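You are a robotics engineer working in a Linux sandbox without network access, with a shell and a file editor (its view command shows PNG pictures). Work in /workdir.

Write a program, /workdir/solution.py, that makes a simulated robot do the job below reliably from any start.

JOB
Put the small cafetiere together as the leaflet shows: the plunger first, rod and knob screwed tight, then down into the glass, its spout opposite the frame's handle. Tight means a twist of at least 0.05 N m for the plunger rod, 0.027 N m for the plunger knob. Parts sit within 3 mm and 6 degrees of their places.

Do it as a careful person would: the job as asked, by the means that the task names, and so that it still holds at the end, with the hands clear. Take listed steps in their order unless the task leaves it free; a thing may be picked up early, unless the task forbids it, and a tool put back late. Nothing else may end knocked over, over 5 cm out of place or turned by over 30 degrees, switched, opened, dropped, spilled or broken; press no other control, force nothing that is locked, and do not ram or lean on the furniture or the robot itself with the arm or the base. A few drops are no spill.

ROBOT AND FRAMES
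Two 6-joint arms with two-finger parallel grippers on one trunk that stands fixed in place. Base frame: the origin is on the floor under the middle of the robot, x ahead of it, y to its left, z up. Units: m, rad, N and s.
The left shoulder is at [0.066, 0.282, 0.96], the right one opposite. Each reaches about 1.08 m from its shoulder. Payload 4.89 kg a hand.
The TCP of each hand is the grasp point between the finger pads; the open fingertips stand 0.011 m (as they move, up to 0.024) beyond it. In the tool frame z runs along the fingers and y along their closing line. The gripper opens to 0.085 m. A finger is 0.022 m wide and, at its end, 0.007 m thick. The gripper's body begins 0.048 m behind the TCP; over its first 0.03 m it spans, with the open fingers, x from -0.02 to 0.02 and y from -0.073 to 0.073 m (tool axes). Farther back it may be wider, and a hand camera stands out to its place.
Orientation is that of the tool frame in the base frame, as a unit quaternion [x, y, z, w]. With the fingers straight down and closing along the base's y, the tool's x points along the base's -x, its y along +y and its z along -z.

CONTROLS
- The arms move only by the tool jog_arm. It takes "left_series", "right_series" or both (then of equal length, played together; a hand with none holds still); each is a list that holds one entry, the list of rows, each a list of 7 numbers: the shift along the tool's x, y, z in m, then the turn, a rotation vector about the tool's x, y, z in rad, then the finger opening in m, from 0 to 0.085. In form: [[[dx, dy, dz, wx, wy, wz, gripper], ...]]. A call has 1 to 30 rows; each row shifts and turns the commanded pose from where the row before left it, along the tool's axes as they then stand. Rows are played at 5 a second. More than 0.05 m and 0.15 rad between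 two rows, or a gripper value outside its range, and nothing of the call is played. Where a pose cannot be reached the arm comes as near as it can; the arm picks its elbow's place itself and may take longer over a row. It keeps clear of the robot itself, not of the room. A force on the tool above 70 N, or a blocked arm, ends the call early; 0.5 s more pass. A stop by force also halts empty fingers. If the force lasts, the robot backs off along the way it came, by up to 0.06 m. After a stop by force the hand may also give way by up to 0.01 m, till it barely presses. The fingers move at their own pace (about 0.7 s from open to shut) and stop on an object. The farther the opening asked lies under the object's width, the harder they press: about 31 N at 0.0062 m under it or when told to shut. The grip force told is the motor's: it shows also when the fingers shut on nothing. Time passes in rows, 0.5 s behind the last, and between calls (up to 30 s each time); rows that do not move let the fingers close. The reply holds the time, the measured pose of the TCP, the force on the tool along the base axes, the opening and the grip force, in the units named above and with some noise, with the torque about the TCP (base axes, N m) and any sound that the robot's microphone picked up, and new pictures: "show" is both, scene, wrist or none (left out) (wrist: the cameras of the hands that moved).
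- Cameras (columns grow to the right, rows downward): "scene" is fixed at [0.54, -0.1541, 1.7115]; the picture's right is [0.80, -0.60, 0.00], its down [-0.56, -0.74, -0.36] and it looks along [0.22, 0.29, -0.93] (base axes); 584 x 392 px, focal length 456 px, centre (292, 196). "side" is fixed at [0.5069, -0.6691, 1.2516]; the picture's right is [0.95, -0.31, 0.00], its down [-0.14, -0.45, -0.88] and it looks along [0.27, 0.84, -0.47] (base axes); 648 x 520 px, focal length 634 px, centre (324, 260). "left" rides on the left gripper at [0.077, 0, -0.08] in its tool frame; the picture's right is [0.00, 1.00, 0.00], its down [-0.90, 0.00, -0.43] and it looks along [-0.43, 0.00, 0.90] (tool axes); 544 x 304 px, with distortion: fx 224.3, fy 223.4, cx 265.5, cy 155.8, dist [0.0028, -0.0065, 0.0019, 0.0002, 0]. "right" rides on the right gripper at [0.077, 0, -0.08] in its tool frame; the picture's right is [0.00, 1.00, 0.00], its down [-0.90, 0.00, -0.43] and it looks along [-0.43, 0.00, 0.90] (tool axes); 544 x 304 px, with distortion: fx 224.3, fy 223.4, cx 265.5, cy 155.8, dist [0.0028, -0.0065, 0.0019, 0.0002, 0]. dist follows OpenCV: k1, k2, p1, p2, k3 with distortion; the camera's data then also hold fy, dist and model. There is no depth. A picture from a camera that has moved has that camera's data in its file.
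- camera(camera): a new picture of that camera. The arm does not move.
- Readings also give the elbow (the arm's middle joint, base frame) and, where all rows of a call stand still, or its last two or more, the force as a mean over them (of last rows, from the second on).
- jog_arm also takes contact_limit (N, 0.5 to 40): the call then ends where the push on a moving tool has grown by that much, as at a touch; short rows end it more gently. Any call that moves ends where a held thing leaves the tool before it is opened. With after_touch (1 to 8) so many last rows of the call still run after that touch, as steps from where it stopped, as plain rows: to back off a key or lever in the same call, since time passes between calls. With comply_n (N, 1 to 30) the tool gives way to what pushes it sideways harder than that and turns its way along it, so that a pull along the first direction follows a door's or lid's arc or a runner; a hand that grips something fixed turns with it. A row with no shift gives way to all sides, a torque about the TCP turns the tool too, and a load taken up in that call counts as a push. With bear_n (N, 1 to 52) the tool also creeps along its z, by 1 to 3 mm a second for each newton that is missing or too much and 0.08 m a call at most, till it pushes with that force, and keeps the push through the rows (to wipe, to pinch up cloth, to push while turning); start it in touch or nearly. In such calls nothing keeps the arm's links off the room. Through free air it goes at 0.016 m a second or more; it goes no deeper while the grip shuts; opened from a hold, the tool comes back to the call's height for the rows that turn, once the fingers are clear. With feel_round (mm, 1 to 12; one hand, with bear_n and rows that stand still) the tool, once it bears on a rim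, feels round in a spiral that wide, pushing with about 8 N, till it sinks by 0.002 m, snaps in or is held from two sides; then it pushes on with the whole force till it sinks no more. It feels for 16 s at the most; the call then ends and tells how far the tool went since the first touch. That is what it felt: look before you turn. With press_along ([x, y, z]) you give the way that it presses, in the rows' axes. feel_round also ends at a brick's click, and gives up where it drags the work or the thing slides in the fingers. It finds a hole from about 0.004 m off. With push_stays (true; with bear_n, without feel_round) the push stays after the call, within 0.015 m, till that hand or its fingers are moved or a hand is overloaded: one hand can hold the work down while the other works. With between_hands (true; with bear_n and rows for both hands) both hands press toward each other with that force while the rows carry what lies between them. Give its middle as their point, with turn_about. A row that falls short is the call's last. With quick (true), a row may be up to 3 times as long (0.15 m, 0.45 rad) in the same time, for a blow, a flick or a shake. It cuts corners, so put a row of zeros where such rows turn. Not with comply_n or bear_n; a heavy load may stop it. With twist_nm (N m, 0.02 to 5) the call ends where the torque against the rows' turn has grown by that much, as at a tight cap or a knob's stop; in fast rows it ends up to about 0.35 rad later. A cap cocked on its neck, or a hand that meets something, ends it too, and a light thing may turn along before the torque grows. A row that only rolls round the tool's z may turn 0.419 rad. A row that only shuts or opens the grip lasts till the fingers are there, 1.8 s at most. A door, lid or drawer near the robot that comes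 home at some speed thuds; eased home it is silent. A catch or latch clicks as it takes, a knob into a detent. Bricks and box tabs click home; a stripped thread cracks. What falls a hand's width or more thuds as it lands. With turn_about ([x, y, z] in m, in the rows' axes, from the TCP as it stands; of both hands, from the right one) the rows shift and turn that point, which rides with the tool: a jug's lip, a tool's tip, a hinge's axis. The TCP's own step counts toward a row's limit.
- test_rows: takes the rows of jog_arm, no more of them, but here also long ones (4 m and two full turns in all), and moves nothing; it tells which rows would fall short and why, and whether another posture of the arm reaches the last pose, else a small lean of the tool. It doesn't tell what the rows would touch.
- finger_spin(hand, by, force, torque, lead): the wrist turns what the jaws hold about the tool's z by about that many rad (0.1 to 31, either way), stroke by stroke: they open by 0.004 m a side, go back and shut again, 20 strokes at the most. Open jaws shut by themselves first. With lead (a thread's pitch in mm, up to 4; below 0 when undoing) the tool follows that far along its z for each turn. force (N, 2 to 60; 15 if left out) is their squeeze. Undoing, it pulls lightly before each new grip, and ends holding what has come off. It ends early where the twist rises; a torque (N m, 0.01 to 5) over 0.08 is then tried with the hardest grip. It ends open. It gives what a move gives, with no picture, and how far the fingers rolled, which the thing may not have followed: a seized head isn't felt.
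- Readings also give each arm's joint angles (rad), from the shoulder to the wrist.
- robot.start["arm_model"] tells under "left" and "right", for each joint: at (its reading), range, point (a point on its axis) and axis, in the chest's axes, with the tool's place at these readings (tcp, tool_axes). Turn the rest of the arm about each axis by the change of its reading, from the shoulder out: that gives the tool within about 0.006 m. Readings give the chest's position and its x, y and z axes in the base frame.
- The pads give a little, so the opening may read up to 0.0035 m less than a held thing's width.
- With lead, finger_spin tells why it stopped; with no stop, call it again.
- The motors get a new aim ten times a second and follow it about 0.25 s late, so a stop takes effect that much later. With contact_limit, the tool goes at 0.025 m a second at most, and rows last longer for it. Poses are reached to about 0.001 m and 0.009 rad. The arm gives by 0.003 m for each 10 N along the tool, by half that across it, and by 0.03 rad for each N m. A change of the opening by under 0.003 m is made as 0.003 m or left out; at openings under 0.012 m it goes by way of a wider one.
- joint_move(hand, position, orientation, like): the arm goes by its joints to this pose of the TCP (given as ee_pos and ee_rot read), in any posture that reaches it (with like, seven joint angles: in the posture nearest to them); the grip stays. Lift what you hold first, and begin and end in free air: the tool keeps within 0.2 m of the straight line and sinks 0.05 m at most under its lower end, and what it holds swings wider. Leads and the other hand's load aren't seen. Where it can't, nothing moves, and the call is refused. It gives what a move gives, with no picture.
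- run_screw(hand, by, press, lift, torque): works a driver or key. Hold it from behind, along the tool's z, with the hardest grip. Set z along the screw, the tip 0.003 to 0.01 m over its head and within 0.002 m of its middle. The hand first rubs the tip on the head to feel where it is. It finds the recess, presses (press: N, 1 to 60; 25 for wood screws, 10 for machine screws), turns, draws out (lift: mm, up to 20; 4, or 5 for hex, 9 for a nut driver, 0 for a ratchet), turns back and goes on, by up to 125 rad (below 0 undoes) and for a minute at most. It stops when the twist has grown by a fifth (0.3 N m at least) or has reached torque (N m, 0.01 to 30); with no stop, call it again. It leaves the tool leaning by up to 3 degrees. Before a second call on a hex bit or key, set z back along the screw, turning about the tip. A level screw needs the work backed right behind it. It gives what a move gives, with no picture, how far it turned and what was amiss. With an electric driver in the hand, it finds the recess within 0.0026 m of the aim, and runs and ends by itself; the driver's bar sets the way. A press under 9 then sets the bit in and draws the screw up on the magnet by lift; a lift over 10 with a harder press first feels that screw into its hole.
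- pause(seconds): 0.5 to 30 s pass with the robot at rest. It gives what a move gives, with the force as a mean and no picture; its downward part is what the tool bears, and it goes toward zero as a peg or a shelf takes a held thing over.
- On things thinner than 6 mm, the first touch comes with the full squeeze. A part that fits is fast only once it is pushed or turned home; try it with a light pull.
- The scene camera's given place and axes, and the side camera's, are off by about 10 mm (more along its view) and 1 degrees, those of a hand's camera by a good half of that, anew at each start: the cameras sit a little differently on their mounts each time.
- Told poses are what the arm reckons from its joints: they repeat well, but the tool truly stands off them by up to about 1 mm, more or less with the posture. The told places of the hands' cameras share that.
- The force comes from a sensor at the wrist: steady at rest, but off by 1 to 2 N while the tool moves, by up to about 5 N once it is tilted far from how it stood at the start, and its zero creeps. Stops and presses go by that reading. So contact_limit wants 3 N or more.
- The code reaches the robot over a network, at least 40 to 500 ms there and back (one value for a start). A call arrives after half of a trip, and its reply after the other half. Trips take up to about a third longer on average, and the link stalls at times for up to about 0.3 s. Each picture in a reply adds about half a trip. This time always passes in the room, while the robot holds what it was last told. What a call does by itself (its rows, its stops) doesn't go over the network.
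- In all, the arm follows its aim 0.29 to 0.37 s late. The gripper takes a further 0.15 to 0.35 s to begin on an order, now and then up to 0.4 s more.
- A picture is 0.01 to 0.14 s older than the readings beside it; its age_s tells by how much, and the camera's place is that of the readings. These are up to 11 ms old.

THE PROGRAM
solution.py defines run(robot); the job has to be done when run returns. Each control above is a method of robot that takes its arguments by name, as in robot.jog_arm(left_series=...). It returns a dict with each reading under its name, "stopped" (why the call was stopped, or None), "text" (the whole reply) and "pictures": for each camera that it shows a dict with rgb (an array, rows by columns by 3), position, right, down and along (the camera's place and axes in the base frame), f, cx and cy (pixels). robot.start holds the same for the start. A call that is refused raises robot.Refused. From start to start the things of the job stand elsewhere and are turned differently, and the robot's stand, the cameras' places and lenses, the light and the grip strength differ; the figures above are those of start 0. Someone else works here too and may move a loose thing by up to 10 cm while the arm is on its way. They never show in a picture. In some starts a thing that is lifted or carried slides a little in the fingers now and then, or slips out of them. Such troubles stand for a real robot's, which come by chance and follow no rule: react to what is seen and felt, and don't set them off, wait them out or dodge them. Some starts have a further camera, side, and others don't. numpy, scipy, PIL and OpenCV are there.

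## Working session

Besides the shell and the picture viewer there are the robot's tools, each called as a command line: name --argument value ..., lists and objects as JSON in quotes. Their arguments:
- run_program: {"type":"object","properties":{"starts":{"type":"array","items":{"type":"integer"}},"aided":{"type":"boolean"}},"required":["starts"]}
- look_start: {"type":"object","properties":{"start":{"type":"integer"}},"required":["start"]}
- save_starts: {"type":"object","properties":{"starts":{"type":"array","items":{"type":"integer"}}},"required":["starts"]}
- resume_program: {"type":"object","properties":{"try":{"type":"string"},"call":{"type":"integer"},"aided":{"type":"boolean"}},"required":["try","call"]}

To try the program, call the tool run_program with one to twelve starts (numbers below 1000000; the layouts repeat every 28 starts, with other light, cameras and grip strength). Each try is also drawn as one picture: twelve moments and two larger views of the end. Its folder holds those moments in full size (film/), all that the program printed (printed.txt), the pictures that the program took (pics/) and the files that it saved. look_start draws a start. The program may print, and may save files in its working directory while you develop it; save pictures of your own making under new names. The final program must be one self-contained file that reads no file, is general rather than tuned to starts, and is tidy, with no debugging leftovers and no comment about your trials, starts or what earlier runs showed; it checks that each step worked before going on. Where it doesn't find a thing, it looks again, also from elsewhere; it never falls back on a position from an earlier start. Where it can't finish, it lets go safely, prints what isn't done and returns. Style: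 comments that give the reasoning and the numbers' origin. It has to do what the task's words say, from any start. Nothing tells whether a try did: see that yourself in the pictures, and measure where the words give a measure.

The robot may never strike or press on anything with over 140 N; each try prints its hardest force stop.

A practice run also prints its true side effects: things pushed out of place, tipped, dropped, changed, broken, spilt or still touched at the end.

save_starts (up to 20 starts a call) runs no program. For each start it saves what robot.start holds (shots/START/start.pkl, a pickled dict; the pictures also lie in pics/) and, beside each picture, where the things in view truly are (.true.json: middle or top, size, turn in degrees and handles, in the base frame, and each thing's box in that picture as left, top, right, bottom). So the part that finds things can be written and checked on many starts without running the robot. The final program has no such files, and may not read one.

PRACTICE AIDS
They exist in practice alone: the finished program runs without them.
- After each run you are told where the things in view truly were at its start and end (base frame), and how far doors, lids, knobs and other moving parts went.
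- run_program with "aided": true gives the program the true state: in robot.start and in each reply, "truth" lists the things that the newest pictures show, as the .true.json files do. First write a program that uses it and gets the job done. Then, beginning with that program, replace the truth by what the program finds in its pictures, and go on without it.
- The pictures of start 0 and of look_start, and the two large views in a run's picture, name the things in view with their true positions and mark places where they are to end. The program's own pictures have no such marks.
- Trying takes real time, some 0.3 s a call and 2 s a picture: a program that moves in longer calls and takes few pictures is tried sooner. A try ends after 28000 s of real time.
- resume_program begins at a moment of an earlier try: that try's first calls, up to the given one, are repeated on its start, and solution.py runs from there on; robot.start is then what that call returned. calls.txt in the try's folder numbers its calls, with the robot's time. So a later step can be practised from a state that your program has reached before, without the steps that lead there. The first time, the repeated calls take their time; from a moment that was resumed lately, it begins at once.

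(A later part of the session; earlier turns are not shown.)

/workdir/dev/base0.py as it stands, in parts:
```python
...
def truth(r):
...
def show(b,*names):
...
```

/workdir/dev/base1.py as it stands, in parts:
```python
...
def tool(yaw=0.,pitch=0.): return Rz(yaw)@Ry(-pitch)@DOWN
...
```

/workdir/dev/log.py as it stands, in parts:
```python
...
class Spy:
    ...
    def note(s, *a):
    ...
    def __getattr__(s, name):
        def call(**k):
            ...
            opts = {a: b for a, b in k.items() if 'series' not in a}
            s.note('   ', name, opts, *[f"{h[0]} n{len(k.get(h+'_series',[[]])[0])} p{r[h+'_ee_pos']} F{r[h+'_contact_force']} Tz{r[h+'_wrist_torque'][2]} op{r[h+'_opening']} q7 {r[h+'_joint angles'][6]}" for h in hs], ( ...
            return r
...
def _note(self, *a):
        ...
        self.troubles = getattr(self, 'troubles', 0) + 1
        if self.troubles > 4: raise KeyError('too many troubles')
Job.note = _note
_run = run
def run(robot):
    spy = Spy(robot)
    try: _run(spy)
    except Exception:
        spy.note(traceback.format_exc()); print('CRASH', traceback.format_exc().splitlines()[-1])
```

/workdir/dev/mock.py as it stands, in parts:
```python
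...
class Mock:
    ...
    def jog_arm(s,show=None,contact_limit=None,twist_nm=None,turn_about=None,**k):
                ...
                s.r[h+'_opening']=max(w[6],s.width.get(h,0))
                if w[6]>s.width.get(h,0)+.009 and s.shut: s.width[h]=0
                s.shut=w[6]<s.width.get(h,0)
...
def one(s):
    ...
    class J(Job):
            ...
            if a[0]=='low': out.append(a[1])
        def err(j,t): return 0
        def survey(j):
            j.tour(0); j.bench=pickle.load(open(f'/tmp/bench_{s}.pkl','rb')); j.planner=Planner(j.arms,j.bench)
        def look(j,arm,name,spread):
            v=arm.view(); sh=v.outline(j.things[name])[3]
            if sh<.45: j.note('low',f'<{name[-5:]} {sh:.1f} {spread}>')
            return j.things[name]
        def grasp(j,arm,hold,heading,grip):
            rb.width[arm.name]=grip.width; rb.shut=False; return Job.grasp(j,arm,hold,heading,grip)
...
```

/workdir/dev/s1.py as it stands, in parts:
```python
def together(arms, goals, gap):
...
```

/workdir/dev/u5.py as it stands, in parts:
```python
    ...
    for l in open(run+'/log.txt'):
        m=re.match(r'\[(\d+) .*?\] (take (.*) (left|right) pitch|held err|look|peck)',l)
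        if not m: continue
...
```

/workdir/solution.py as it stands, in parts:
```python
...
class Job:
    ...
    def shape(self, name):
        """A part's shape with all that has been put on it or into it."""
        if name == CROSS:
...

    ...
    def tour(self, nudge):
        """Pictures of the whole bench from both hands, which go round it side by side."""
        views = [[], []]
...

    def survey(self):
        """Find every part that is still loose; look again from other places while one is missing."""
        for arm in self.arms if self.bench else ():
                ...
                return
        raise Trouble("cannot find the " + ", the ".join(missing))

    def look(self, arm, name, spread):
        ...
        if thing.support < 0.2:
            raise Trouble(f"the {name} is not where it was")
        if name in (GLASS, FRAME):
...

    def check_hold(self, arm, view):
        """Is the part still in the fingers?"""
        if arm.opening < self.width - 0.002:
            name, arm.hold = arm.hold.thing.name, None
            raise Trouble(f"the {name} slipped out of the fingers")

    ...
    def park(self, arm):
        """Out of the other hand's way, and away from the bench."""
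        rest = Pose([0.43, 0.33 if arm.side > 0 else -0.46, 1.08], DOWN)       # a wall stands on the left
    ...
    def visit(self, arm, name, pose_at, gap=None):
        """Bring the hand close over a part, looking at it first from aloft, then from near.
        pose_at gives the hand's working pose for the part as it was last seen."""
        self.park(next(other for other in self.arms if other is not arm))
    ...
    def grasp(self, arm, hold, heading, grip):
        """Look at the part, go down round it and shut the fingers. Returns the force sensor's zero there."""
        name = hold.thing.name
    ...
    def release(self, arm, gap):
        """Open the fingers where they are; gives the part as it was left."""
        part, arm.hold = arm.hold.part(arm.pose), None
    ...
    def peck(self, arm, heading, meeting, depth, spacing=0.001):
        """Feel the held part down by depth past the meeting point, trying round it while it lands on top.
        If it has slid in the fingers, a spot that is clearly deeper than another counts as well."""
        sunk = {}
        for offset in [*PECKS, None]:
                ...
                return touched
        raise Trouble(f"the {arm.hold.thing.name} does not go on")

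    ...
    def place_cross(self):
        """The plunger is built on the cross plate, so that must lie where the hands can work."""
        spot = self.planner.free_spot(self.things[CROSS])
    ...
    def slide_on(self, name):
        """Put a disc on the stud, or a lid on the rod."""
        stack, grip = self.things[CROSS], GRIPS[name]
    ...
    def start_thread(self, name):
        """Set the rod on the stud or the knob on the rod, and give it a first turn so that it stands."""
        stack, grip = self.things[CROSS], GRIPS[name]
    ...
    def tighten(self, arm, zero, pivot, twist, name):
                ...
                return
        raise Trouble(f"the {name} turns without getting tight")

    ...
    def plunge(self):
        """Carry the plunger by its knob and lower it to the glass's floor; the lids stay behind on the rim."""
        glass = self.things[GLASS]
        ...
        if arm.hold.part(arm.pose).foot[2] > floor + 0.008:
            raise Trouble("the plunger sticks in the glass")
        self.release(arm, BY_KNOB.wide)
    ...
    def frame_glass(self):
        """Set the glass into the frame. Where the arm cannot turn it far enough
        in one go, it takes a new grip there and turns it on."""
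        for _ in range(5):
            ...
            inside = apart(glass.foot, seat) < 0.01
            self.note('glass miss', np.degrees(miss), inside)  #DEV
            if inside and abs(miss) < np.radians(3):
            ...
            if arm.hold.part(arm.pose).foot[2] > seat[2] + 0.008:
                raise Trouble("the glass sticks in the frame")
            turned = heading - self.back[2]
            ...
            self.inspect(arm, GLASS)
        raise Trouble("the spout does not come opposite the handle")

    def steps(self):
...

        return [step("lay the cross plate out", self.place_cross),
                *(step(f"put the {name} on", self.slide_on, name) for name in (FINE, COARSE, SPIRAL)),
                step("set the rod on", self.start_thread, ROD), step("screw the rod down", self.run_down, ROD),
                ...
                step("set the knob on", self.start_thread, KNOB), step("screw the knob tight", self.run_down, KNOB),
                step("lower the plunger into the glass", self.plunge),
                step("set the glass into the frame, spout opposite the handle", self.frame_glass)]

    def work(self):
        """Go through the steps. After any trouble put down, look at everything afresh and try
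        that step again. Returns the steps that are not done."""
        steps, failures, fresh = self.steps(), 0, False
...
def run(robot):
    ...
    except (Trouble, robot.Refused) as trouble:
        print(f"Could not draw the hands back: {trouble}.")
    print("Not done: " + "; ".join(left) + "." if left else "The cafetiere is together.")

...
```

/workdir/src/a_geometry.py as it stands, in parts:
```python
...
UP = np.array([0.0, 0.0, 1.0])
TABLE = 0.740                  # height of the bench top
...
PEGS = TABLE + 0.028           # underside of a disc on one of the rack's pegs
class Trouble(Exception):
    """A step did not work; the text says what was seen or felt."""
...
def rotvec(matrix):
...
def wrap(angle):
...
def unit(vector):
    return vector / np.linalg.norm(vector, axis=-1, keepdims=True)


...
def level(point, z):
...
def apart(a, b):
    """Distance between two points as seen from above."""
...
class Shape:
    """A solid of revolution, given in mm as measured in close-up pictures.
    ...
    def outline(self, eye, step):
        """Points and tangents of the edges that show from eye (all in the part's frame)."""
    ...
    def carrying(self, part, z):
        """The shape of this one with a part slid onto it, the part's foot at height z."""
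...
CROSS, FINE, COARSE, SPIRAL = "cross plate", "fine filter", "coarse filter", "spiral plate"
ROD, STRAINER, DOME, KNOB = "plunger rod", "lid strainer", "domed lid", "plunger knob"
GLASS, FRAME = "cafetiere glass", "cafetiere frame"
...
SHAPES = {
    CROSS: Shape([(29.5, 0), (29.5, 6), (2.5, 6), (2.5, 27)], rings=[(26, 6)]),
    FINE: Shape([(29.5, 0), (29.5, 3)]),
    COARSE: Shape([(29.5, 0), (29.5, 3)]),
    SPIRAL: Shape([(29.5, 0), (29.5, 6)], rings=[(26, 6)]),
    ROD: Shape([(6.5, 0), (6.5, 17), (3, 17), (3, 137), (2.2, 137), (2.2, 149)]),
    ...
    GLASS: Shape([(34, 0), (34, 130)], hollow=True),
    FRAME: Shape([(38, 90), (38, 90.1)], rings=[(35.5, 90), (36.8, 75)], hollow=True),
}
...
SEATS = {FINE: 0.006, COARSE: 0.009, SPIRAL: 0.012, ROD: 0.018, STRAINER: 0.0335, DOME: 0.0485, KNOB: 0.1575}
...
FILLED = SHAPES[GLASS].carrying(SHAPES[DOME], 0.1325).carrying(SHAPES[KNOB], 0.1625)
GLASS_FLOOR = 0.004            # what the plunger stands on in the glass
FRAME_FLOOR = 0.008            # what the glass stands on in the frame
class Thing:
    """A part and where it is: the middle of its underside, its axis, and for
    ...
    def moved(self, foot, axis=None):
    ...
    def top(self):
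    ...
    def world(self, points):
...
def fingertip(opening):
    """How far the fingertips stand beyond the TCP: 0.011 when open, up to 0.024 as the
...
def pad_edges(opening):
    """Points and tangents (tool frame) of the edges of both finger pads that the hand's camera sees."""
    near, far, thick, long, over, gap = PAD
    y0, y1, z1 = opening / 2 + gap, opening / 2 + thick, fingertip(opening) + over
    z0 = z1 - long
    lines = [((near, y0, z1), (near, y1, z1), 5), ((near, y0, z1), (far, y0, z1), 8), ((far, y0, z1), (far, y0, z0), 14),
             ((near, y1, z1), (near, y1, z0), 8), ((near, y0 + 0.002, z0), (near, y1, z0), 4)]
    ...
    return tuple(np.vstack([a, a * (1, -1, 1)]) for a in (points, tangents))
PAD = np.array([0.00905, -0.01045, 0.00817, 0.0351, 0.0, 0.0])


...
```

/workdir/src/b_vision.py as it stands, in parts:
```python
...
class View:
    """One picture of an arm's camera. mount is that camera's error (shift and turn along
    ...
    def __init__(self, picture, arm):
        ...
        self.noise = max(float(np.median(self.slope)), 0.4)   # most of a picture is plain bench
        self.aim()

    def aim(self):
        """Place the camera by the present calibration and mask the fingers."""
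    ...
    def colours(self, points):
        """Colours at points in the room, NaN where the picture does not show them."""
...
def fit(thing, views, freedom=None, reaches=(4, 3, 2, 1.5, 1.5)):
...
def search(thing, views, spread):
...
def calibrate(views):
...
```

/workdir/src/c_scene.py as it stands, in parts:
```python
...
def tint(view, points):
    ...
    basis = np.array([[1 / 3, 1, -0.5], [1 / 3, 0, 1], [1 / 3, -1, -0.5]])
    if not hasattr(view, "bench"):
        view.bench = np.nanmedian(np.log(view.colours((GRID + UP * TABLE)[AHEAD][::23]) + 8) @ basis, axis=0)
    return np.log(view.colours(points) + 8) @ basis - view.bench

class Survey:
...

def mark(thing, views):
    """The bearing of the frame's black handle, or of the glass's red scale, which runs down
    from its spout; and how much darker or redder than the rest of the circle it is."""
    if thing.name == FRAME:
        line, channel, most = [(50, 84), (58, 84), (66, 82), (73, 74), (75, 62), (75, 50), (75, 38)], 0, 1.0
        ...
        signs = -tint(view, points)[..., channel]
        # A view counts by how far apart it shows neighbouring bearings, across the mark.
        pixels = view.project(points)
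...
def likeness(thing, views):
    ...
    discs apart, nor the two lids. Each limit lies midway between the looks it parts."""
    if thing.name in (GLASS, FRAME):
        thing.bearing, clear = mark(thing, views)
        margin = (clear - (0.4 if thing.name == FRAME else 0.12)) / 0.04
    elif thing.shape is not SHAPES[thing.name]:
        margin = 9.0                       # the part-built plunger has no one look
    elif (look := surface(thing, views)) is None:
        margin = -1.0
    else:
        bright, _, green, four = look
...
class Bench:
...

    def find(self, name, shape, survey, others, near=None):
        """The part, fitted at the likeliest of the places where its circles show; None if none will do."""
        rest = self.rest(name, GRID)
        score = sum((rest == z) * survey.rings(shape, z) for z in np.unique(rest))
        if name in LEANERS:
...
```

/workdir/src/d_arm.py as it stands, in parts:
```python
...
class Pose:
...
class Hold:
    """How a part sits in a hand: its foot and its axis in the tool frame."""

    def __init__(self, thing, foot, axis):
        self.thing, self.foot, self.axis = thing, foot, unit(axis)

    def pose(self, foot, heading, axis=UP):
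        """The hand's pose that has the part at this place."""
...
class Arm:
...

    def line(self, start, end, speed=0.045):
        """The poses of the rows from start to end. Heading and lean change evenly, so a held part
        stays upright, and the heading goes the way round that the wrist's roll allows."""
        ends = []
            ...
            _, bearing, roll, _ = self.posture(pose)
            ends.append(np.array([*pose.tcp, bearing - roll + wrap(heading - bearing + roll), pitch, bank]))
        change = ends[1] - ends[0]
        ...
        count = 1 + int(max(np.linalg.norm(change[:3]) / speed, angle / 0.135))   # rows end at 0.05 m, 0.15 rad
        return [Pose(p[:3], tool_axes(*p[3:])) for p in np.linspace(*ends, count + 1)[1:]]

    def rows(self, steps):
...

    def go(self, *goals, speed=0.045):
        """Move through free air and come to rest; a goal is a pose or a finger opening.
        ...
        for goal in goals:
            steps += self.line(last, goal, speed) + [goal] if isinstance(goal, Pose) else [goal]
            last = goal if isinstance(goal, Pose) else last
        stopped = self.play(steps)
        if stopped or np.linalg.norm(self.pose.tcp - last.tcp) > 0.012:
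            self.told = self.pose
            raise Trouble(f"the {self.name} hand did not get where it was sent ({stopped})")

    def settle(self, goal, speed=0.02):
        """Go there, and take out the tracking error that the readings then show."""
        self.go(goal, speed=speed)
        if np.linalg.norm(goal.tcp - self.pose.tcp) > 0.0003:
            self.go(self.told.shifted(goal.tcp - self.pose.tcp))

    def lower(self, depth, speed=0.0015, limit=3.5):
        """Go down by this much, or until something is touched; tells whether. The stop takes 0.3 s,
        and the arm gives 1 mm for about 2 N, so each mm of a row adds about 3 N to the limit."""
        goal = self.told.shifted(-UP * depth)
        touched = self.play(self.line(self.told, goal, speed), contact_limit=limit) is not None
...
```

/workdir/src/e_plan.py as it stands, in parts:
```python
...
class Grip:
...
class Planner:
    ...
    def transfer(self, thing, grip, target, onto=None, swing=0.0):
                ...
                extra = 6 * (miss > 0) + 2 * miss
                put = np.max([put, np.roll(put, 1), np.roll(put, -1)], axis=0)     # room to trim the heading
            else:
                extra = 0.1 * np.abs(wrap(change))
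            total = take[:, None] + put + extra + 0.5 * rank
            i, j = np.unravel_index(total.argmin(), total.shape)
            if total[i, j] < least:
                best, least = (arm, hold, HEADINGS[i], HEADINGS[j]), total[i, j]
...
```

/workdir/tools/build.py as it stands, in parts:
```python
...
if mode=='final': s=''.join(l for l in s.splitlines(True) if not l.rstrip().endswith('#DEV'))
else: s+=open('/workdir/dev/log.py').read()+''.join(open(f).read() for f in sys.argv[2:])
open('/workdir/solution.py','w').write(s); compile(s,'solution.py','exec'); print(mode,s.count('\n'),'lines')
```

```bash
cd /workdir; python - <<'E'
def sub(p,pairs):
    s=open(p).read()
    for a,b in pairs:
        if isinstance(a,tuple):
            i=s.index(a[0]); j=s.index(a[1],i); s=s[:i]+b+s[j:]
        else:
            assert s.count(a)==1,(p,a,s.count(a)); s=s.replace(a,b)
    open(p,'w').write(s)
open('tools/sub.py','w').write('''def sub(p,pairs):
    s=open(p).read()
    for a,b in pairs:
        if isinstance(a,tuple):
            i=s.index(a[0]); j=s.index(a[1],i) if a[1] else len(s); s=s[:i]+b+s[j:]
        else:
            assert s.count(a)==1,(p,a,s.count(a)); s=s.replace(a,b)
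    open(p,'w').write(s)
''')
sub('src/a_geometry.py',[
(("    near, far, thick, long, over, gap = PAD","    lines = ["),
'''    near, far = 0.00905, -0.01045      # the pad's two sides; these sizes were measured in the hands' pictures
    y0, y1, z1 = opening / 2, opening / 2 + 0.00817, fingertip(opening)
    z0 = z1 - 0.0351
'''),
("PAD = np.array([0.00905, -0.01045, 0.00817, 0.0351, 0.0, 0.0])\n",""),
("Shape([(38, 90), (38, 90.1)], rings=[(35.5, 90), (36.8, 75)], hollow=True)","Shape([(38, 76), (38, 90)], rings=[(35.5, 90)], hollow=True)"),
])
sub('src/c_scene.py',[
(('    if not hasattr(view, "bench"):',"    return np.log(view.colours(points)"),
'''    if view.bench is None:
        bench = view.colours((GRID + UP * TABLE)[AHEAD][::23])
        bench = bench if np.isfinite(bench).any() else view.rgb.reshape(-1, 3)
        view.bench = np.nanmedian(np.log(bench + 8) @ basis, axis=0)
'''),
("def mark(thing, views):","def mark(thing, views, lid=None):"),
("from its spout; and how much darker or redder than the rest of the circle it is.\"\"\"",
 "from its spout; and how much darker or redder than the rest of the circle it is.\n    lid is the height of the lid's rim, if that is on: it hides what lies behind it.\"\"\""),
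("        # A view counts by how far apart",
'''        if lid:
            passing = points + (view.eye - points) * (lid - points[..., 2:]) / (view.eye[2] - points[..., 2:])
            signs[np.hypot(*(passing - thing.foot).T[:2]).T < SHAPES[DOME].radius + 0.003] = np.nan
        # A view counts by how far apart'''),
('''    if thing.name in (GLASS, FRAME):
        thing.bearing, clear = mark(thing, views)
        margin = (clear - (0.4 if thing.name == FRAME else 0.12)) / 0.04
    elif thing.shape is not SHAPES[thing.name]:
        margin = 9.0                       # the part-built plunger has no one look
''','''    if thing.shape is not SHAPES[thing.name]:
        margin = 9.0                       # what has been put together is told by its outline
    elif thing.name in (GLASS, FRAME):
        margin = (mark(thing, views)[1] - (0.4 if thing.name == FRAME else 0.12)) / 0.04
'''),
("    def find(self, name, shape, survey, others, near=None):","    def find(self, name, shape, survey, others, near=None, lift=0.0):"),
('''None if none will do."""
        rest = self.rest(name, GRID)''','''None if none will do.
        near is where it was last seen, lift how far over the bench it stands."""
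        rest = self.rest(name, GRID) + lift'''),
])
sub('src/b_vision.py',[("        self.aim()\n\n    def aim","        self.bench = None                                     # its colour; see tint\n        self.aim()\n\n    def aim")])
sub('src/d_arm.py',[
(("        stopped = self.play(steps)","    def lower("),
'''        stopped = self.play(steps)
        off = np.linalg.norm(self.pose.tcp - last.tcp)
        # Poses are reached to 0.001 m and 0.009 rad; with more, the robot's aim is not the one told.
        if off > 0.012 or np.linalg.norm(rotvec(self.told.tool.T @ self.pose.tool)) > 0.02:
            self.told = self.pose
        if stopped or off > 0.012:
            raise Trouble(f"the {self.name} hand did not get where it was sent ({stopped})")

    def settle(self, goal):
        """Go there, and take out the tracking error that the readings then show."""
        self.go(goal, speed=0.02)
        if 0.0003 < np.linalg.norm(goal.tcp - self.pose.tcp) < 0.003:      # more than that is a touch
            self.go(self.told.shifted(goal.tcp - self.pose.tcp))

'''),
])
E
cat > src/f_job.py <<'E'


# ---------------------------------------------------------------- the job

# Survey stops: the left hand, the right hand, the opening. The pads hide another part of the picture at each.
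SURVEY = [((0.70, 0.35), (0.70, -0.02), 0.085), ((0.70, 0.15), (0.70, -0.25), 0.06),
          ((0.85, 0.15), (0.85, -0.25), 0.02), ((0.85, 0.35), (0.81, -0.02), 0.04)]
# Offsets (mm) to try when a part lands on its post instead of over it; the holes have about 1 mm of play.
PECKS = [(0, 0)] + [(r * np.cos(a), r * np.sin(a)) for r, n in ((1.1, 6), (2.2, 10)) for a in 2 * np.pi * np.arange(n) / n]
FOUND = 0.28                   # a part's outline gets a support of 0.35 and more, bare bench and clutter under 0.25
THREAD = 46.0                  # both threads are 5 mm long at a pitch of 0.8 mm: 39 rad, and up to a turn to catch
TIGHT = 0.06                   # N m: over both the rod's 0.05 and the knob's 0.027


class Job:
    def __init__(self, robot):
        self.robot = robot
        self.arms = [Arm(robot, "left"), Arm(robot, "right")]
        self.bench = self.planner = None
        self.fitted = []                   # the parts on the cross plate, in their order
        self.unsure = None                 # a part that was let go there, but has not been seen in its place
        self.turned = {ROD: 0.0, KNOB: 0.0}
        self.plunged = self.framed = False
        self.fresh = False                 # whether the present step began with a survey

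    @property
    def things(self):
        return self.bench.things

    def shape(self, name):
        """A part's shape with all that has been put on it or into it."""
        if name == CROSS:
            return functools.reduce(lambda stack, part: stack.carrying(SHAPES[part], SEATS[part]), self.fitted, SHAPES[CROSS])
        return FILLED if name == GLASS and self.plunged else SHAPES[name]

    # ------------------------------------------------------------ looking

    def tour(self, nudge):
        """Pictures of the whole bench from both hands, which go round it side by side."""
        views = [[], []]
        for *spots, gap in SURVEY:
            goals = [Pose([x + nudge, y - nudge, 1.0], DOWN) for x, y in spots]
            lines = [arm.line(arm.told, goal) for arm, goal in zip(self.arms, goals)]
            count = max(5, *map(len, lines)) + 2
            for first in range(0, count, 30):
                series = {}
                for arm, line in zip(self.arms, lines):
                    arm.gap = gap
                    series[arm.name + "_series"] = [arm.rows((line + line[-1:] * count)[first:min(first + 30, count)])]
                reply = self.robot.jog_arm(**series, show="wrist")
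            for arm, own in zip(self.arms, views):
                own.append(arm.view(reply))
                arm.told = arm.pose if reply["stopped"] else arm.told
        return views

    def find(self, survey):
        """All that stands on the bench by itself, and the names of the parts that were not found."""
        # The plainest parts are looked for first, which leaves fewer places for the faint ones.
        names = [n for n in (FINE, COARSE, FRAME, KNOB, STRAINER, CROSS, SPIRAL, ROD, DOME, GLASS)
                 if n not in self.fitted and not (n == CROSS and self.plunged or n == FRAME and self.framed)]
        found = {}
        for name in sorted(names, key=lambda n: self.shape(n) is SHAPES[n]):
            near = None if self.shape(name) is SHAPES[name] else self.things[name].foot
            if thing := self.bench.find(name, self.shape(name), survey, found.values(), near, FRAME_FLOOR * self.framed):
                found[name] = thing
        return found, [name for name in names if name not in found]

    def survey(self):
        """Find every part that is still loose; look again from other places while one is missing."""
        for arm in self.arms if self.bench else ():
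            self.park(arm)
        for nudge in (0, -0.04, -0.08):
            left, right = self.tour(nudge)
            if not self.bench:
                calibrate(left), calibrate(right)
            survey = Survey(left + right)
            if not self.bench:
                self.bench = Bench(survey)
                self.planner = Planner(self.arms, self.bench)
            found, missing = self.find(survey)
            if self.unsure in missing and CROSS in found and self.sits(self.unsure, found[CROSS], survey.views):
                self.add(self.unsure)
                found, missing = self.find(survey)
            self.note('survey', missing, *[f'{n[:9]}{n[10:11]}{self.err(t)}{t.support:.2f}' for n, t in found.items()])  #DEV
            if not missing:
                if self.framed:
                    found[FRAME] = self.things[FRAME].moved(level(found[GLASS].foot, TABLE))
                for name in (GLASS, FRAME):
                    found[name].bearing = self.things[name].bearing if self.things else None
                self.bench.things, self.unsure, self.fresh = found, None, True
                self.orient(GLASS, survey.views), self.orient(FRAME, survey.views)
                if self.bench.strange is None:
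                    self.bench.mark_strange()
                return
        raise Trouble("cannot find the " + ", the ".join(missing))

    def orient(self, name, views):
        """Take the bearing of spout or handle from these views, if they show it clearly."""
        thing = self.things[name]
        covered = self.plunged if name == GLASS else self.framed
        bearing, clear = mark(thing, views, self.things[GLASS].foot[2] + 0.133 if covered else None)
        self.note('   bearing', name, round(np.degrees(bearing), 1), round(clear, 2), 'was', thing.bearing and round(np.degrees(thing.bearing) % 360, 1), 'true', (self.robot.truth.get(name, {}).get('yaw', np.nan) + 180 * (name == GLASS)) % 360)  #DEV
        if thing.bearing is None or clear > (0.2 if name == GLASS else 0.45):
            thing.bearing = bearing

    def look(self, arm, name, spread):
        """Measure a part anew from where the hand is. Returns the view."""
        view = arm.view()
        if arm.hold:
            self.check_hold(arm)
        before = self.things[name]
        thing = fit(search(before, [view], spread), [view])
        self.note('look', name, 'moved', ((thing.foot - before.foot) * 1e3).round(1), 'sup', round(thing.support, 2), 'share', round(view.outline(thing)[3], 2), 'err', self.err(thing))  #DEV
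        if thing.support < FOUND:
            raise Trouble(f"the {name} is not where it was")
        # A flat line of sight tells little about the distance, so then only a clear change counts.
        steep = unit(view.eye - level(thing.foot, thing.top))[2] > 0.6
        if steep or apart(thing.foot, before.foot) > 0.005 or name not in (GLASS, FRAME):
            self.things[name] = thing
        if steep and name in (GLASS, FRAME):
            self.orient(name, [view])
        return view

    def look_round(self, view, name):
        """Someone may have moved one of the part's neighbours, perhaps into the hand's way."""
        for other in self.things.values():
            held = any(arm.hold and arm.hold.thing.name == other.name for arm in self.arms)
            if not held and 0.02 < apart(other.foot, self.things[name].foot) < 0.25 and view.outline(other)[3] > 0.7:
                support = fit(search(other, [view], 0.006), [view]).support
                self.note('      neighbour', other.name, round(view.outline(other)[3], 2), round(support, 2))  #DEV
                if support < 0.6 * FOUND:
                    raise Trouble(f"the {other.name} is not where it was")

    def sits(self, name, stack, views):
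        """Does this part show in its place on the cross plate?"""
        part = fit(search(Thing(name, stack.foot + SEATS[name] * UP), views, 0.003), views)
        self.note('   sits', name, round(part.support, 2))  #DEV
        return part.support > FOUND

    def check_hold(self, arm):
        """Is the part still in the fingers?"""
        if arm.opening < arm.hold.width - 0.002:
            name, arm.hold = arm.hold.thing.name, None
            raise Trouble(f"the {name} slipped out of the fingers")
        self.inhand(arm)  #DEV

    # ------------------------------------------------------------ moving

    def park(self, arm):
        """Out of the other hand's way, and away from the bench."""
        rest = Pose([0.43, 0.33 if arm.side > 0 else -0.46, 1.08], DOWN)       # a wall stands on the left
        if np.linalg.norm(arm.told.tcp - rest.tcp) > 0.02:
            arm.go(*self.planner.route(arm, rest))

    def hover(self, arm, name, pose):
        """Go aloft of this pose, over all the parts, and look at the one named."""
        self.park(next(other for other in self.arms if other is not arm))
        arm.go(*self.planner.route(arm, self.planner.viewpoint(arm, self.planner.aloft(pose, arm.hold), self.things[name])))
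        return self.look(arm, name, 0.02)

    def visit(self, arm, name, pose_at):
        """Bring the hand close over a part, looking at it first from aloft, then from near.
        pose_at gives the hand's working pose for the part as it was last seen."""
        view = self.hover(arm, name, pose_at(self.things[name]))
        if not self.fresh:
            self.look_round(view, name)
        thing = self.things[name]
        near = self.planner.viewpoint(arm, self.planner.above(pose_at(thing), thing.top + 0.02, arm.hold), thing)
        arm.go(Pose(level(near.tcp, max(near.tcp[2], arm.told.tcp[2])), near.tool), near)
        self.look(arm, name, 0.003)
        return self.things[name]

    def look_down(self, arm, name):
        """Look at the glass or the frame with the hand upright: from above, their bearings show best."""
        foot = self.things[name].foot
        back = max(apart(foot, arm.base) - 0.82, 0) * unit(level(arm.base - foot, 0))
        return self.hover(arm, name, arm.upright(foot + back, 0))

    def grasp(self, arm, hold, heading, grip):
        """Look at the part, go down round it and shut the fingers. Returns the force sensor's zero there."""
        name, arm.gap = hold.thing.name, grip.wide
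        thing = hold.thing = self.visit(arm, name, lambda t: hold.pose(t.foot, heading, t.axis))
        pose = hold.pose(thing.foot, heading, thing.axis)
        arm.go(Pose(level(pose.tcp, arm.told.tcp[2]), pose.tool), speed=0.03)
        arm.settle(pose)
        zero = arm.force[2]
        arm.go(grip.shut)
        hold.width, hold.origin, hold.wide = arm.opening, arm.told, grip.wide
        if abs(hold.width - grip.width) > 0.0035:
            arm.go(grip.wide)
            raise Trouble(f"the fingers shut to {hold.width:.4f} m at the {name}, which is {grip.width:.4f} m wide")
        return zero

    def take(self, name, grip, target, onto=None, swing=0.0):
        """Pick a part up so that it can be brought to the target. Returns the arm and its headings here and there."""
        arm, hold, here, there = self.planner.transfer(self.things[name], grip, target, onto, swing)
        self.note('take', name, arm.name, 'pitch', round(np.arcsin(-hold.axis[0]), 2), np.degrees([here, there]).round())  #DEV
        self.grasp(arm, hold, here, grip)
        arm.hold = hold
        arm.view(); self.note('held err', self.err(hold.part(arm.pose))); self.inhand(arm)  #DEV
        arm.go(arm.told.shifted(0.02 * UP), speed=0.01)
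        if abs(hold.thing.foot[2] - PEGS) < 0.002:
            self.bench.pegs.append((*hold.thing.foot[:2], 0.006, PEGS + 0.015))
        return arm, here, there

    def release(self, arm):
        """Open the fingers where they are; gives the part as it was left."""
        part, wide, arm.hold = arm.hold.part(arm.pose), arm.hold.wide, None
        arm.go(arm.ease(), wide)
        return part

    def let_go(self):
        """Put down what a hand still holds, where it was picked up, and open fingers that grip."""
        for arm in self.arms:
            if arm.hold and arm.opening > arm.hold.width - 0.002:
                arm.go(*self.planner.route(arm, arm.hold.origin.shifted(0.025 * UP)))
                arm.lower(0.025, speed=0.003)
                self.release(arm)
            arm.hold = None
            if arm.gap < arm.opening - 0.002:
                arm.go(arm.ease(), min(arm.opening + 0.012, 0.085))

    def offer(self, arm, heading, onto, mouth=0.0):
        """Bring the held part over another one; its hole begins mouth above its foot.
        Returns where its foot is when the two first meet."""
        def meeting(base):
            return level(base.foot, base.top - mouth)

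        base = self.visit(arm, onto, lambda t: arm.hold.pose(meeting(t), heading))
        pose = arm.hold.pose(meeting(base), heading)
        arm.go(Pose(level(pose.tcp, arm.told.tcp[2]), pose.tool), speed=0.03)
        return meeting(base)

    def peck(self, arm, heading, meeting, depth, spacing=0.001):
        """Feel the held part down by depth past the meeting point, trying round it while it lands on top.
        If it has slid in the fingers, a spot that is clearly deeper than another counts as well.
        Returns the meeting point at which it went on."""
        sunk, clear = {}, 0.006
        for offset in [*PECKS, None]:
            if sunk and max(sunk.values()) > min(sunk.values()) + 0.6 * depth or offset is None:
                offset = max(sunk, key=sunk.get)
            aim = meeting + spacing * np.array([*offset, 0])
            if sunk:
                clear = 0.003 - min(0, *sunk.values())
                arm.go(arm.told.shifted(UP * (aim[2] + clear - arm.height(arm.told))), speed=0.02)
            arm.settle(arm.hold.pose(aim + UP * clear, heading))
            touched = arm.lower(arm.height(arm.pose) - aim[2] + depth + 0.002 * (depth < 0.005))
            sunk[offset] = aim[2] - arm.height(arm.pose)
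            self.note('peck', np.round(offset, 1), 'sunk', round(sunk[offset] * 1e3, 1), touched, 'err', self.err(arm.hold.part(arm.pose)))  #DEV
            if arm.opening < arm.hold.width - 0.002:
                self.check_hold(arm)
            if sunk[offset] > min(depth - 0.0017, min(sunk.values()) + 0.6 * depth):
                return aim
        raise Trouble(f"the {arm.hold.thing.name} does not go on")

    def sink(self, arm, floor):
        """Lower the held part, which its post or shell guides, to this height. Returns how far it stays over it."""
        for limit in (5, 9):               # it may rub a little on its way
            if arm.height(arm.pose) > floor + 0.008:
                arm.lower(arm.height(arm.pose) - floor - 0.007, speed=0.005, limit=limit)
        arm.lower(arm.height(arm.pose) - floor + 0.002)
        self.note('sank to', round((arm.height(arm.pose) - floor) * 1e3, 1), 'err', self.err(arm.hold.part(arm.pose)))  #DEV
        return arm.height(arm.pose) - floor

    def draw_back(self, arm, name):
        """Draw the open hand up and see that the part stands as it should. Returns the view."""
        thing = self.things[name]
        over = self.planner.above(arm.told, thing.top + 0.03)
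        arm.go(over, self.planner.viewpoint(arm, over, thing), speed=0.03)
        return self.look(arm, name, 0.006)

    def leave_on(self, arm):
        """Let the held part go on the cross plate, and see that it sits in its place."""
        name = self.unsure = self.release(arm).name
        del self.things[name]
        self.things[CROSS].shape = self.shape(CROSS).carrying(SHAPES[name], SEATS[name])
        view = self.draw_back(arm, CROSS)
        if not self.sits(name, self.things[CROSS], [view]):
            raise Trouble(f"the {name} is not in its place")
        self.add(name)

    def add(self, name):
        self.fitted.append(name)
        self.unsure = None

    # ------------------------------------------------------------ the steps

    def place_cross(self):
        """The plunger is built on the cross plate, so that must lie where the hands can work."""
        spot = self.planner.free_spot(self.things[CROSS])
        self.note('spot', spot)  #DEV
        if apart(spot, self.things[CROSS].foot) < 0.02 and self.things[CROSS].foot[2] < TABLE + 0.001:
            return
        arm, _, heading = self.take(CROSS, GRIPS[CROSS], Thing(CROSS, spot))
        arm.go(*self.planner.route(arm, arm.hold.pose(spot + 0.008 * UP, heading)))
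        arm.lower(0.009)
        self.release(arm)
        self.things[CROSS] = Thing(CROSS, spot)
        self.draw_back(arm, CROSS)

    def slide_on(self, name):
        """Put a disc on the stud, or a lid on the rod."""
        stack, grip = self.things[CROSS], GRIPS[name]
        seat = stack.foot[2] + SEATS[name]
        arm, _, heading = self.take(name, grip, Thing(name, level(stack.foot, seat + 0.005)), CROSS)
        meeting = self.offer(arm, heading, CROSS, 0.010 if name == DOME else 0)      # the dome is hollow
        if grip is DISC:
            # The fingertips stand 4 mm under a disc, so it is let go 5 mm over its seat.
            self.peck(arm, heading, meeting, meeting[2] - seat - 0.005)
        else:
            meeting = self.peck(arm, heading, meeting, 0.006)
            self.peck(arm, heading, meeting - 0.012 * UP, 0.008, spacing=0.0005)     # the shoulder under the thread
            # Where the rod would meet the palm, the lid is let go with 55 mm of it through the hub.
            self.sink(arm, seat + 0.003 if arm.hold.axis[0] < -0.5 else stack.top - 0.053 - SHAPES[name].height)
        self.leave_on(arm)

    def start_thread(self, name):
        """Set the rod on the stud or the knob on the rod, and give it a first turn so that it stands."""
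        stack, grip = self.things[CROSS], GRIPS[name]
        arm, _, heading = self.take(name, grip, Thing(name, level(stack.foot, stack.top - 0.004)), CROSS, swing=1.0)
        meeting = self.offer(arm, heading, CROSS)
        zero = arm.force[2]
        self.peck(arm, heading, meeting, 0.0042)               # the thread begins 4.2 mm inside either part
        arm.press(6, zero)
        arm.swing(arm.hold.part(arm.told).foot, 1.0, 0.1)
        self.turned[name] = 1.0
        self.leave_on(arm)

    def run_down(self, name):
        """Spin the rod or the knob down its thread, stroke by stroke. A light push keeps the plate from turning
        along; once the part has seated, the plate slips on the bench, so turns to spare do no harm.
        Returns the arm, which still grips, and the force sensor's zero."""
        stack, grip = self.things[CROSS], GRIPS[name]
        upright = Grip(1000 * (SEATS[name] + grip.low) + 5, 1000 * grip.width, 1000 * grip.wide, (0,))
        hold = upright.hold(stack, 0)
        arm = min(self.arms, key=lambda a: apart(a.base, stack.foot) + 0.1 * (apart(a.told.tcp, stack.foot) > 0.2))
        if not arm.reaches(self.planner.aloft(hold.pose(stack.foot, 0))):
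            arm = min(self.arms, key=lambda a: apart(a.base, stack.foot))
        zero = self.grasp(arm, hold, arm.posture(hold.pose(stack.foot, 0))[1] + 1.0, upright)
        goal = max(THREAD, self.turned[name] + 9)
        while self.turned[name] < goal:
            pushed, stroke = arm.told.shifted(-0.004 * UP), ROLL - arm.posture(arm.told)[2]
            if stopped := arm.play(arm.rolls(pushed, -stroke)):
                raise Trouble(f"the hand was stopped ({stopped})")
            self.turned[name] += stroke
            self.note('stroke', round(self.turned[name], 1), 'z', arm.pose.tcp[2], 'F', round(arm.force[2] - zero, 1), self.robot.truth.get(name, {}).get('centre'), self.robot.truth.get(name, {}).get('yaw'), self.robot.truth.get(CROSS, {}).get('yaw'))  #DEV
            back = 2 * ROLL if self.turned[name] < goal else ROLL
            arm.play([arm.ease(), grip.width + 0.008, *arm.rolls(arm.ease(), back)[1:], 0.0])
            if abs(arm.opening - hold.width) > 0.003:
                raise Trouble(f"the {name} is no longer between the fingers")
        return arm, zero

    def screw(self, name):
        """Run the rod or the knob down, then turn slowly until the wrist feels the twist, and a little on. The push
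        holds the plate by about 0.008 N m for each N; beyond that it slips, so no thread can be stripped."""
        arm, zero = self.run_down(name)
        pivot, grip = arm.told.tcp, GRIPS[name]
        if name == ROD:
            arm.go(grip.wide)
            self.draw_back(arm, CROSS)
            stack, grip = self.things[CROSS], SOCKET
            arm, hold, heading, _ = self.planner.transfer(stack, grip, stack, swing=1.3)
            zero = self.grasp(arm, hold, heading, grip)
            pivot = hold.part(arm.told).foot
        for force in (10.5, 12.5):
            arm.press(force, zero)
            if arm.swing(pivot, 0.5, 0.05, twist_nm=TIGHT):
                arm.press(force, zero)                         # a stop takes the push off
                arm.swing(pivot, 0.3, 0.06)
                self.note('tight', name, force, self.robot.truth.get(name, {}).get('yaw'), self.robot.truth.get(ROD, {}).get('yaw'), self.robot.truth.get(CROSS, {}).get('yaw'))  #DEV
                arm.go(arm.ease(), grip.wide)
                self.draw_back(arm, CROSS)
                return
        raise Trouble(f"the {name} turns without getting tight")

    def plunge(self):
        """Carry the plunger by its knob and lower it to the glass's floor; the lids stay behind on the rim."""
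        arm, _, heading = self.take(CROSS, BY_KNOB, Thing(CROSS, self.things[GLASS].foot + GLASS_FLOOR * UP), GLASS)
        self.peck(arm, heading, self.offer(arm, heading, GLASS), 0.012, spacing=0.0015)
        if self.sink(arm, self.things[GLASS].foot[2] + GLASS_FLOOR) > 0.012:
            raise Trouble("the plunger sticks in the glass")
        self.release(arm)
        del self.things[CROSS]
        self.plunged, self.things[GLASS].shape = True, FILLED
        self.draw_back(arm, GLASS)

    def frame_glass(self):
        """Set the glass into the frame. Where the arm cannot turn it far enough
        in one go, it takes a new grip there and turns it on."""
        def wanted():
            frame = self.things[FRAME]
            return Thing(GLASS, frame.foot + FRAME_FLOOR * UP, bearing=frame.bearing + np.pi)

        def miss():
            return wrap(wanted().bearing - self.things[GLASS].bearing)

        if not self.framed:
            self.look_down(self.planner.transfer(self.things[GLASS], GRIPS[GLASS], wanted())[0], FRAME)
        for _ in range(5):
            self.note('glass miss', round(np.degrees(miss()), 1), self.framed)  #DEV
            if self.framed and abs(miss()) < np.radians(3.5):
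                return
            arm, here, there = self.take(GLASS, GRIPS[GLASS], wanted())
            there += np.clip(wrap(here + miss() - there), -HEADINGS[1], HEADINGS[1])
            if self.framed:
                arm.go(arm.hold.pose(arm.hold.part(arm.told).foot, there), pivot=arm.hold.foot)
            else:
                self.peck(arm, there, self.offer(arm, there, FRAME), 0.012, spacing=0.0012)
            if self.sink(arm, TABLE + FRAME_FLOOR) > 0.012:
                raise Trouble("the glass sticks in the frame")
            glass = self.release(arm)
            self.things[GLASS] = Thing(GLASS, level(glass.foot, TABLE + FRAME_FLOOR), UP, glass.bearing + there - here, FILLED)
            self.framed = True
            view = self.look_down(arm, GLASS)
            self.things[FRAME].foot = level(self.things[GLASS].foot, TABLE)
            self.orient(FRAME, [view])
        raise Trouble("the spout does not come opposite the handle")

    def steps(self):
        """Each step: its text, its action, and a test of whether it has been done after all."""
        def put(name, action):
            return f"put the {name} on", lambda: action(name), lambda: name in self.fitted

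        def screw(name):
            return f"screw the {name} tight", lambda: self.screw(name), lambda: False

        return [("lay the cross plate out", self.place_cross, lambda: False),
                put(FINE, self.slide_on), put(COARSE, self.slide_on), put(SPIRAL, self.slide_on),
                put(ROD, self.start_thread), screw(ROD), put(STRAINER, self.slide_on), put(DOME, self.slide_on),
                put(KNOB, self.start_thread), screw(KNOB),
                ("lower the plunger into the glass", self.plunge, lambda: self.plunged),
                ("set the glass into the frame, spout opposite the handle", self.frame_glass, lambda: False)]

    def work(self):
        """Go through the steps. After any trouble put down, look at everything afresh and try
        that step again, up to five times. Returns the steps that are not done."""
        steps, failures = self.steps(), 0
        while steps and failures < 5:
            text, action, done = steps[0]
            try:
                if failures or not self.bench:
                    self.let_go()
                    self.survey()
                elif self.extra(text): self.survey()  #DEV
                self.note('STEP', text)  #DEV
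                if not done():
                    action()
                steps, failures, self.fresh = steps[1:], 0, False
            except (Trouble, self.robot.Refused) as trouble:
                print(f"Could not {text}: {trouble}.")
                self.note('TROUBLE', trouble)  #DEV
                failures += 1
        if not steps and self.extra('end'): self.survey()  #DEV
        return [text for text, _, _ in steps]


def run(robot):
    job = Job(robot)
    left = job.work()
    try:
        job.let_go()
        for arm in job.arms if job.bench and job.things else ():
            job.park(arm)
    except (Trouble, robot.Refused) as trouble:
        print(f"Could not draw the hands back: {trouble}.")
    print("Not done: " + "; ".join(left) + "." if left else "The cafetiere is together.")
E
python - <<'E'
exec(open('/workdir/tools/sub.py').read())
sub('src/d_arm.py',[
('''    """How a part sits in a hand: its foot and its axis in the tool frame."""
''','''    """How a part sits in a hand: its foot and its axis in the tool frame. Once it is gripped,
    also the opening on it, the opening that frees it, and the hand's pose at that moment."""
'''),
("        self.thing, self.foot, self.axis = thing, foot, unit(axis)\n","        self.thing, self.foot, self.axis = thing, foot, unit(axis)\n        self.width = self.wide = self.origin = None\n"),
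("    def line(self, start, end, speed=0.045):","    def height(self, pose):\n        \"\"\"The height of the held part's foot at this pose.\"\"\"\n        return self.hold.part(pose).foot[2]\n\n    def line(self, start, end, speed=0.045, pivot=np.zeros(3)):"),
("""so a held part
        stays upright, and the heading goes the way round that the wrist's roll allows.\"\"\"""","""so a held part stays
        upright, and the heading goes the way round that the wrist's roll allows. The pivot, a point
        of the tool frame, moves straight.\"\"\""""),
("np.array([*pose.tcp, bearing - roll","np.array([*pose.world(pivot), bearing - roll"),
("        return [Pose(p[:3], tool_axes(*p[3:])) for p in np.linspace(*ends, count + 1)[1:]]\n",
"""        poses = [Pose(p[:3], tool_axes(*p[3:])) for p in np.linspace(*ends, count + 1)[1:]]
        return [pose.shifted(-pose.tool @ pivot) for pose in poses]

    @staticmethod
    def rolls(start, angle):
        \"\"\"This pose of an upright hand, and the rows that roll it from there; such a row may turn 0.419.\"\"\"
        return [start.swung(start.tcp, a) for a in np.linspace(0, angle, 2 + int(abs(angle) / 0.41))]
"""),
("    def go(self, *goals, speed=0.045):","    def go(self, *goals, **way):"),
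("self.line(last, goal, speed) + [goal]","self.line(last, goal, **way) + [goal]"),
])
sub('dev/log.py',[
("(r.get('stopped') or '')[:90]","(r.get('stopped') or '')[:260]"),
("Job.note = _note\n",'''Job.note = _note
def _extra(self, text):
    if not hasattr(self, 'rng'): self.rng = np.random.default_rng(int(self.robot.start['pictures']['left']['rgb'].sum()))
    return EXTRA and (text == 'end' or text.startswith('set the glass') or self.rng.random() < 0.2)
EXTRA = True
Job.extra = _extra
def _inhand(self, arm):
    v = View(arm.picture, arm); t = arm.hold.part(arm.pose); x, y, z = v.tool.T; touch = v.tcp + z * (fingertip(v.opening) - 0.005); o = np.zeros(3)
    fr = np.array([np.r_[0.003 * x, o], np.r_[0.003 * z, o], np.r_[0.0003 * y, o], 0.08 * np.r_[np.cross(y, t.foot - touch), y], 0.01 * np.r_[np.cross(x, t.foot - touch), x]])
    g = fit(t, [v], fr)
    self.note('   inhand', t.name, round(g.support, 2), ((g.foot - t.foot) * 1e3).round(1), round(np.cross(t.axis, g.axis) @ y, 3), 'err', self.err(t), 'tilt', self.robot.truth.get(t.name, {}).get('tilt'), 'op', arm.opening)
Job.inhand = _inhand
_read = Arm.read
def _rd(self, reply):
    _read(self, reply)
    if hasattr(self, 'told') and not reply.get('stopped'):
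        a = rotvec(self.told.tool.T @ self.pose.tool); d = self.pose.tcp - self.told.tcp
        if np.linalg.norm(a) > 0.012 or np.hypot(*d[:2]) > 0.003: self.robot.note('      drift', (d * 1e3).round(1), a.round(3))
Arm.read = _rd
'''),
("if self.troubles > 4","if self.troubles > 7"),
])
sub('dev/mock.py',[
("        def err(j,t): return 0\n","        def err(j,t): return 0\n        def extra(j,t): return False\n        def inhand(j,a): pass\n        def sits(j,*a): return True\n        def orient(j,*a): pass\n        def look_round(j,*a): pass\n"),
("            return j.things[name]\n","            return v\n"),
("if w[6]>s.width.get(h,0)+.009 and s.shut","if w[6]>s.width.get(h,0)+.0085 and s.shut"),
])
E
cat dev/t5.py
```

```text
exec(open('/workdir/tools/off.py').read())
from multiprocessing import Pool
def one(r):
    arms,D=load(r); D=D[:5]; T=truths(D); V=[]
    for h,a in arms.items():
        W=[a.view(d) for _,d in D]; calibrate(W); V+=W
    t0=time.time(); S=Survey(V); B=Bench(S); out=[]; found={}
    for n in (FINE,COARSE,FRAME,KNOB,STRAINER,CROSS,SPIRAL,ROD,DOME,GLASS):
        tr=truth_thing(T[n]); c=B.find(n,SHAPES[n],S,found.values())
        if c is None: out.append(f'{n[:6]} NONE'); continue
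        found[n]=c; e=apart(c.foot,tr.foot)*1e3; lean=np.degrees(np.arccos(min(1,c.axis[2]))); m=c.support*likeness(c,V)
        if e>3 or lean>.1 or m<.3 and n not in (GLASS,FRAME): out.append(f'{n} e{e:.0f} lean{lean:.0f}/{T[n]["tilt"]} m{m:.2f}')
        if n in(GLASS,FRAME): out.append(f'{n[10:]} m{m:.2f} clear{mark(c,V)[1]:.2f} db{np.degrees(wrap(c.bearing-np.radians(T[n]["yaw"]+180*(n==GLASS)))):.1f}')
    B.things=found; B.mark_strange(); pickle.dump(B,open('/tmp/bench_'+r.split('start')[1]+'.pkl','wb'))
    print(r[8:],round(time.time()-t0,1),'|'.join(out),flush=True)
if __name__=='__main__': Pool(2).map(one,sys.argv[1:] or sorted(glob.glob('runs/01[56]_start*')))
```

```bash
cd /workdir; python - <<'E'
exec(open('/workdir/tools/sub.py').read())
sub('src/f_job.py',[
(("            if self.unsure in missing and CROSS","            self.note('survey'"),
'''            if self.unsure in missing:         # then it may be on the cross plate after all
                self.fitted.append(self.unsure)
                found, missing = self.find(survey)
                if missing or not self.sits(self.unsure, found[CROSS], survey.views):
                    missing.append(self.fitted.pop())
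'''),
('''                for name in (GLASS, FRAME):
                    found[name].bearing = self.things[name].bearing if self.things else None
''','''                for name in (GLASS, FRAME):
                    if self.things and (self.framed or apart(found[name].foot, self.things[name].foot) < 0.01):
                        found[name].bearing = self.things[name].bearing
'''),
('''        self.add(name)

    def add(self, name):
        self.fitted.append(name)
        self.unsure = None
''','''        self.fitted.append(name)
        self.unsure = None
'''),
])
sub('src/e_plan.py',[
('''     # room to trim the heading
''','''     # room to trim the heading
                if apart(thing.foot, target.foot) < 0.01:          # turned on the spot, through all the headings between
                    for (i, j), angle in np.ndenumerate(wrap(change)):
                        between = np.linspace(0, angle, len(HEADINGS)) / HEADINGS[1]
                        extra[i, j] += take[(i + between.round().astype(int)) % len(HEADINGS)].max()
'''),
])
sub('dev/t5.py',[("        found[n]=c;","        if n in (GLASS,FRAME): c.bearing=mark(c,V)[0]\n        found[n]=c;")])
E
OMP_NUM_THREADS=1 python dev/t5.py; OMP_NUM_THREADS=1 python dev/mock.py 2>&1 | cut -c1-330
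```

```text
_start13 7.8 cafetiere frame e4 lean0/0 m0.31|frame m0.31 clear0.79 db-0.2|spiral plate e1 lean0/0 m0.29|glass m0.33 clear0.68 db-0.1
_start0 7.8 frame m0.39 clear0.64 db0.2|glass m0.36 clear0.44 db-0.5
_start17 8.8 frame m0.33 clear0.73 db-1.3|glass m0.40 clear0.61 db-0.2
_start1 9.1 frame m0.39 clear0.73 db0.7|glass m0.40 clear0.85 db-1.0
_start18 8.0 frame m0.34 clear0.70 db0.4|glass m0.31 clear0.63 db-0.3
_start21 10.2 frame m0.41 clear0.69 db-0.2|lid strainer e2 lean5/6 m0.43|glass m0.35 clear0.54 db0.2
_start20 9.7 frame m0.32 clear0.71 db-0.4|domed lid e4 lean21/21 m0.39|glass m0.46 clear0.78 db-0.9
_start24 8.7 frame m0.45 clear0.72 db-0.7|glass m0.37 clear0.57 db0.9
_start27 8.7 frame m0.32 clear0.60 db-1.3|glass m0.33 clear0.19 db0.5
_start6 8.5 frame m0.36 clear0.62 db-1.0|glass m0.36 clear0.44 db0.4
_start5 9.4 frame m0.34 clear0.68 db-0.1|domed lid e2 lean13/15 m0.40|glass m0.30 clear0.80 db-0.7
_start9 8.1 frame m0.38 clear0.61 db0.9|glass m0.35 clear0.77 db0.1
0 t590 n283 p72 cpu7 spot[0.68 0.19] cropl:l-0 finfi:r-0 coafi:r-0 spipl:l-0 pluro:r0.18 lidst:r0.55 domli:l0.55 plukn:l-0.3 cropl:l-0.3 cafgl:r0.95
1 t601 n294 p76 cpu8 spot[0.77 0.07] cropl:r0.7 finfi:r-0 coafi:r-0 spipl:l-0 pluro:r0.18 lidst:r0.55 domli:r0.55 plukn:l-0 cropl:l-0.3 cafgl:l0.95 cafgl:l0.95
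5 t585 n282 p72 cpu7 spot[0.73 0.12] cropl:l-0.3 finfi:r-0 coafi:r-0 spipl:l-0 pluro:r0.18 lidst:r0.55 domli:r0.55 plukn:l-0 cropl:l-0.3 cafgl:l0.95
6 t552 n267 p68 cpu6 spot[0.67 0.16]= finfi:r-0 coafi:l-0 spipl:l-0 pluro:r-0 lidst:l0.55 domli:l0.55 plukn:l-0 cropl:l-0 cafgl:l0.95
9 t562 n278 p72 cpu7 spot[0.74 0.01] cropl:l-0 finfi:r-0 coafi:r-0 spipl:r-0 pluro:r-0 lidst:r0.55 domli:r0.55 plukn:l-0 cropl:l-0 cafgl:l0.95
13 t614 n297 p76 cpu8 spot[0.75 0.07] cropl:l-0.55 finfi:r-0 coafi:r-0 spipl:l-0 pluro:r0.35 lidst:l0.55 domli:l0.55 plukn:l-0 cropl:l-0 cafgl:l0.95 cafgl:l0.95
17 t598 n285 p72 cpu7 spot[0.69 0.17] cropl:r-0.3 finfi:r-0 coafi:r-0 spipl:l-0 pluro:r0.18 lidst:l0.55 domli:l0.55 plukn:r-0 cropl:l-0 cafgl:r0.95
18 t558 n278 p72 cpu7 spot[0.77 0.09] cropl:r-0 finfi:r-0 coafi:r-0 spipl:r-0 pluro:r0.18 lidst:r0.55 domli:r0.55 plukn:l-0.55 cropl:l-0 cafgl:r0.95
20 t567 n280 p72 cpu7 spot[0.76 0.05]= finfi:r-0 coafi:r-0 spipl:r-0 pluro:r-0 lidst:l0.55 domli:r0.55 plukn:l-0 cropl:l-0 cafgl:l0.95 cafgl:l0.95
21 t569 n268 p68 cpu7 spot[0.69 0.2 ]= finfi:r-0.2 coafi:r-0.2 spipl:l-0 pluro:r0.18 lidst:r0.55 domli:r0.55 plukn:l-0 cropl:l-0.3 cafgl:l0.95
27 t585 n283 p72 cpu7 spot[0.79 0.05] cropl:l-0 finfi:l-0 coafi:r-0 spipl:l-0 pluro:r0.18 lidst:l0.55 domli:r0.55 plukn:l-0 cropl:l-0 cafgl:r0.95
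24 t575 n280 p72 cpu7 spot[0.79 0.15] cropl:l-0 finfi:r0.2 coafi:r0.2 spipl:r0.2 pluro:r0.35 lidst:l0.55 domli:r0.55 plukn:l-0 cropl:l0.78 cafgl:l0.95
```

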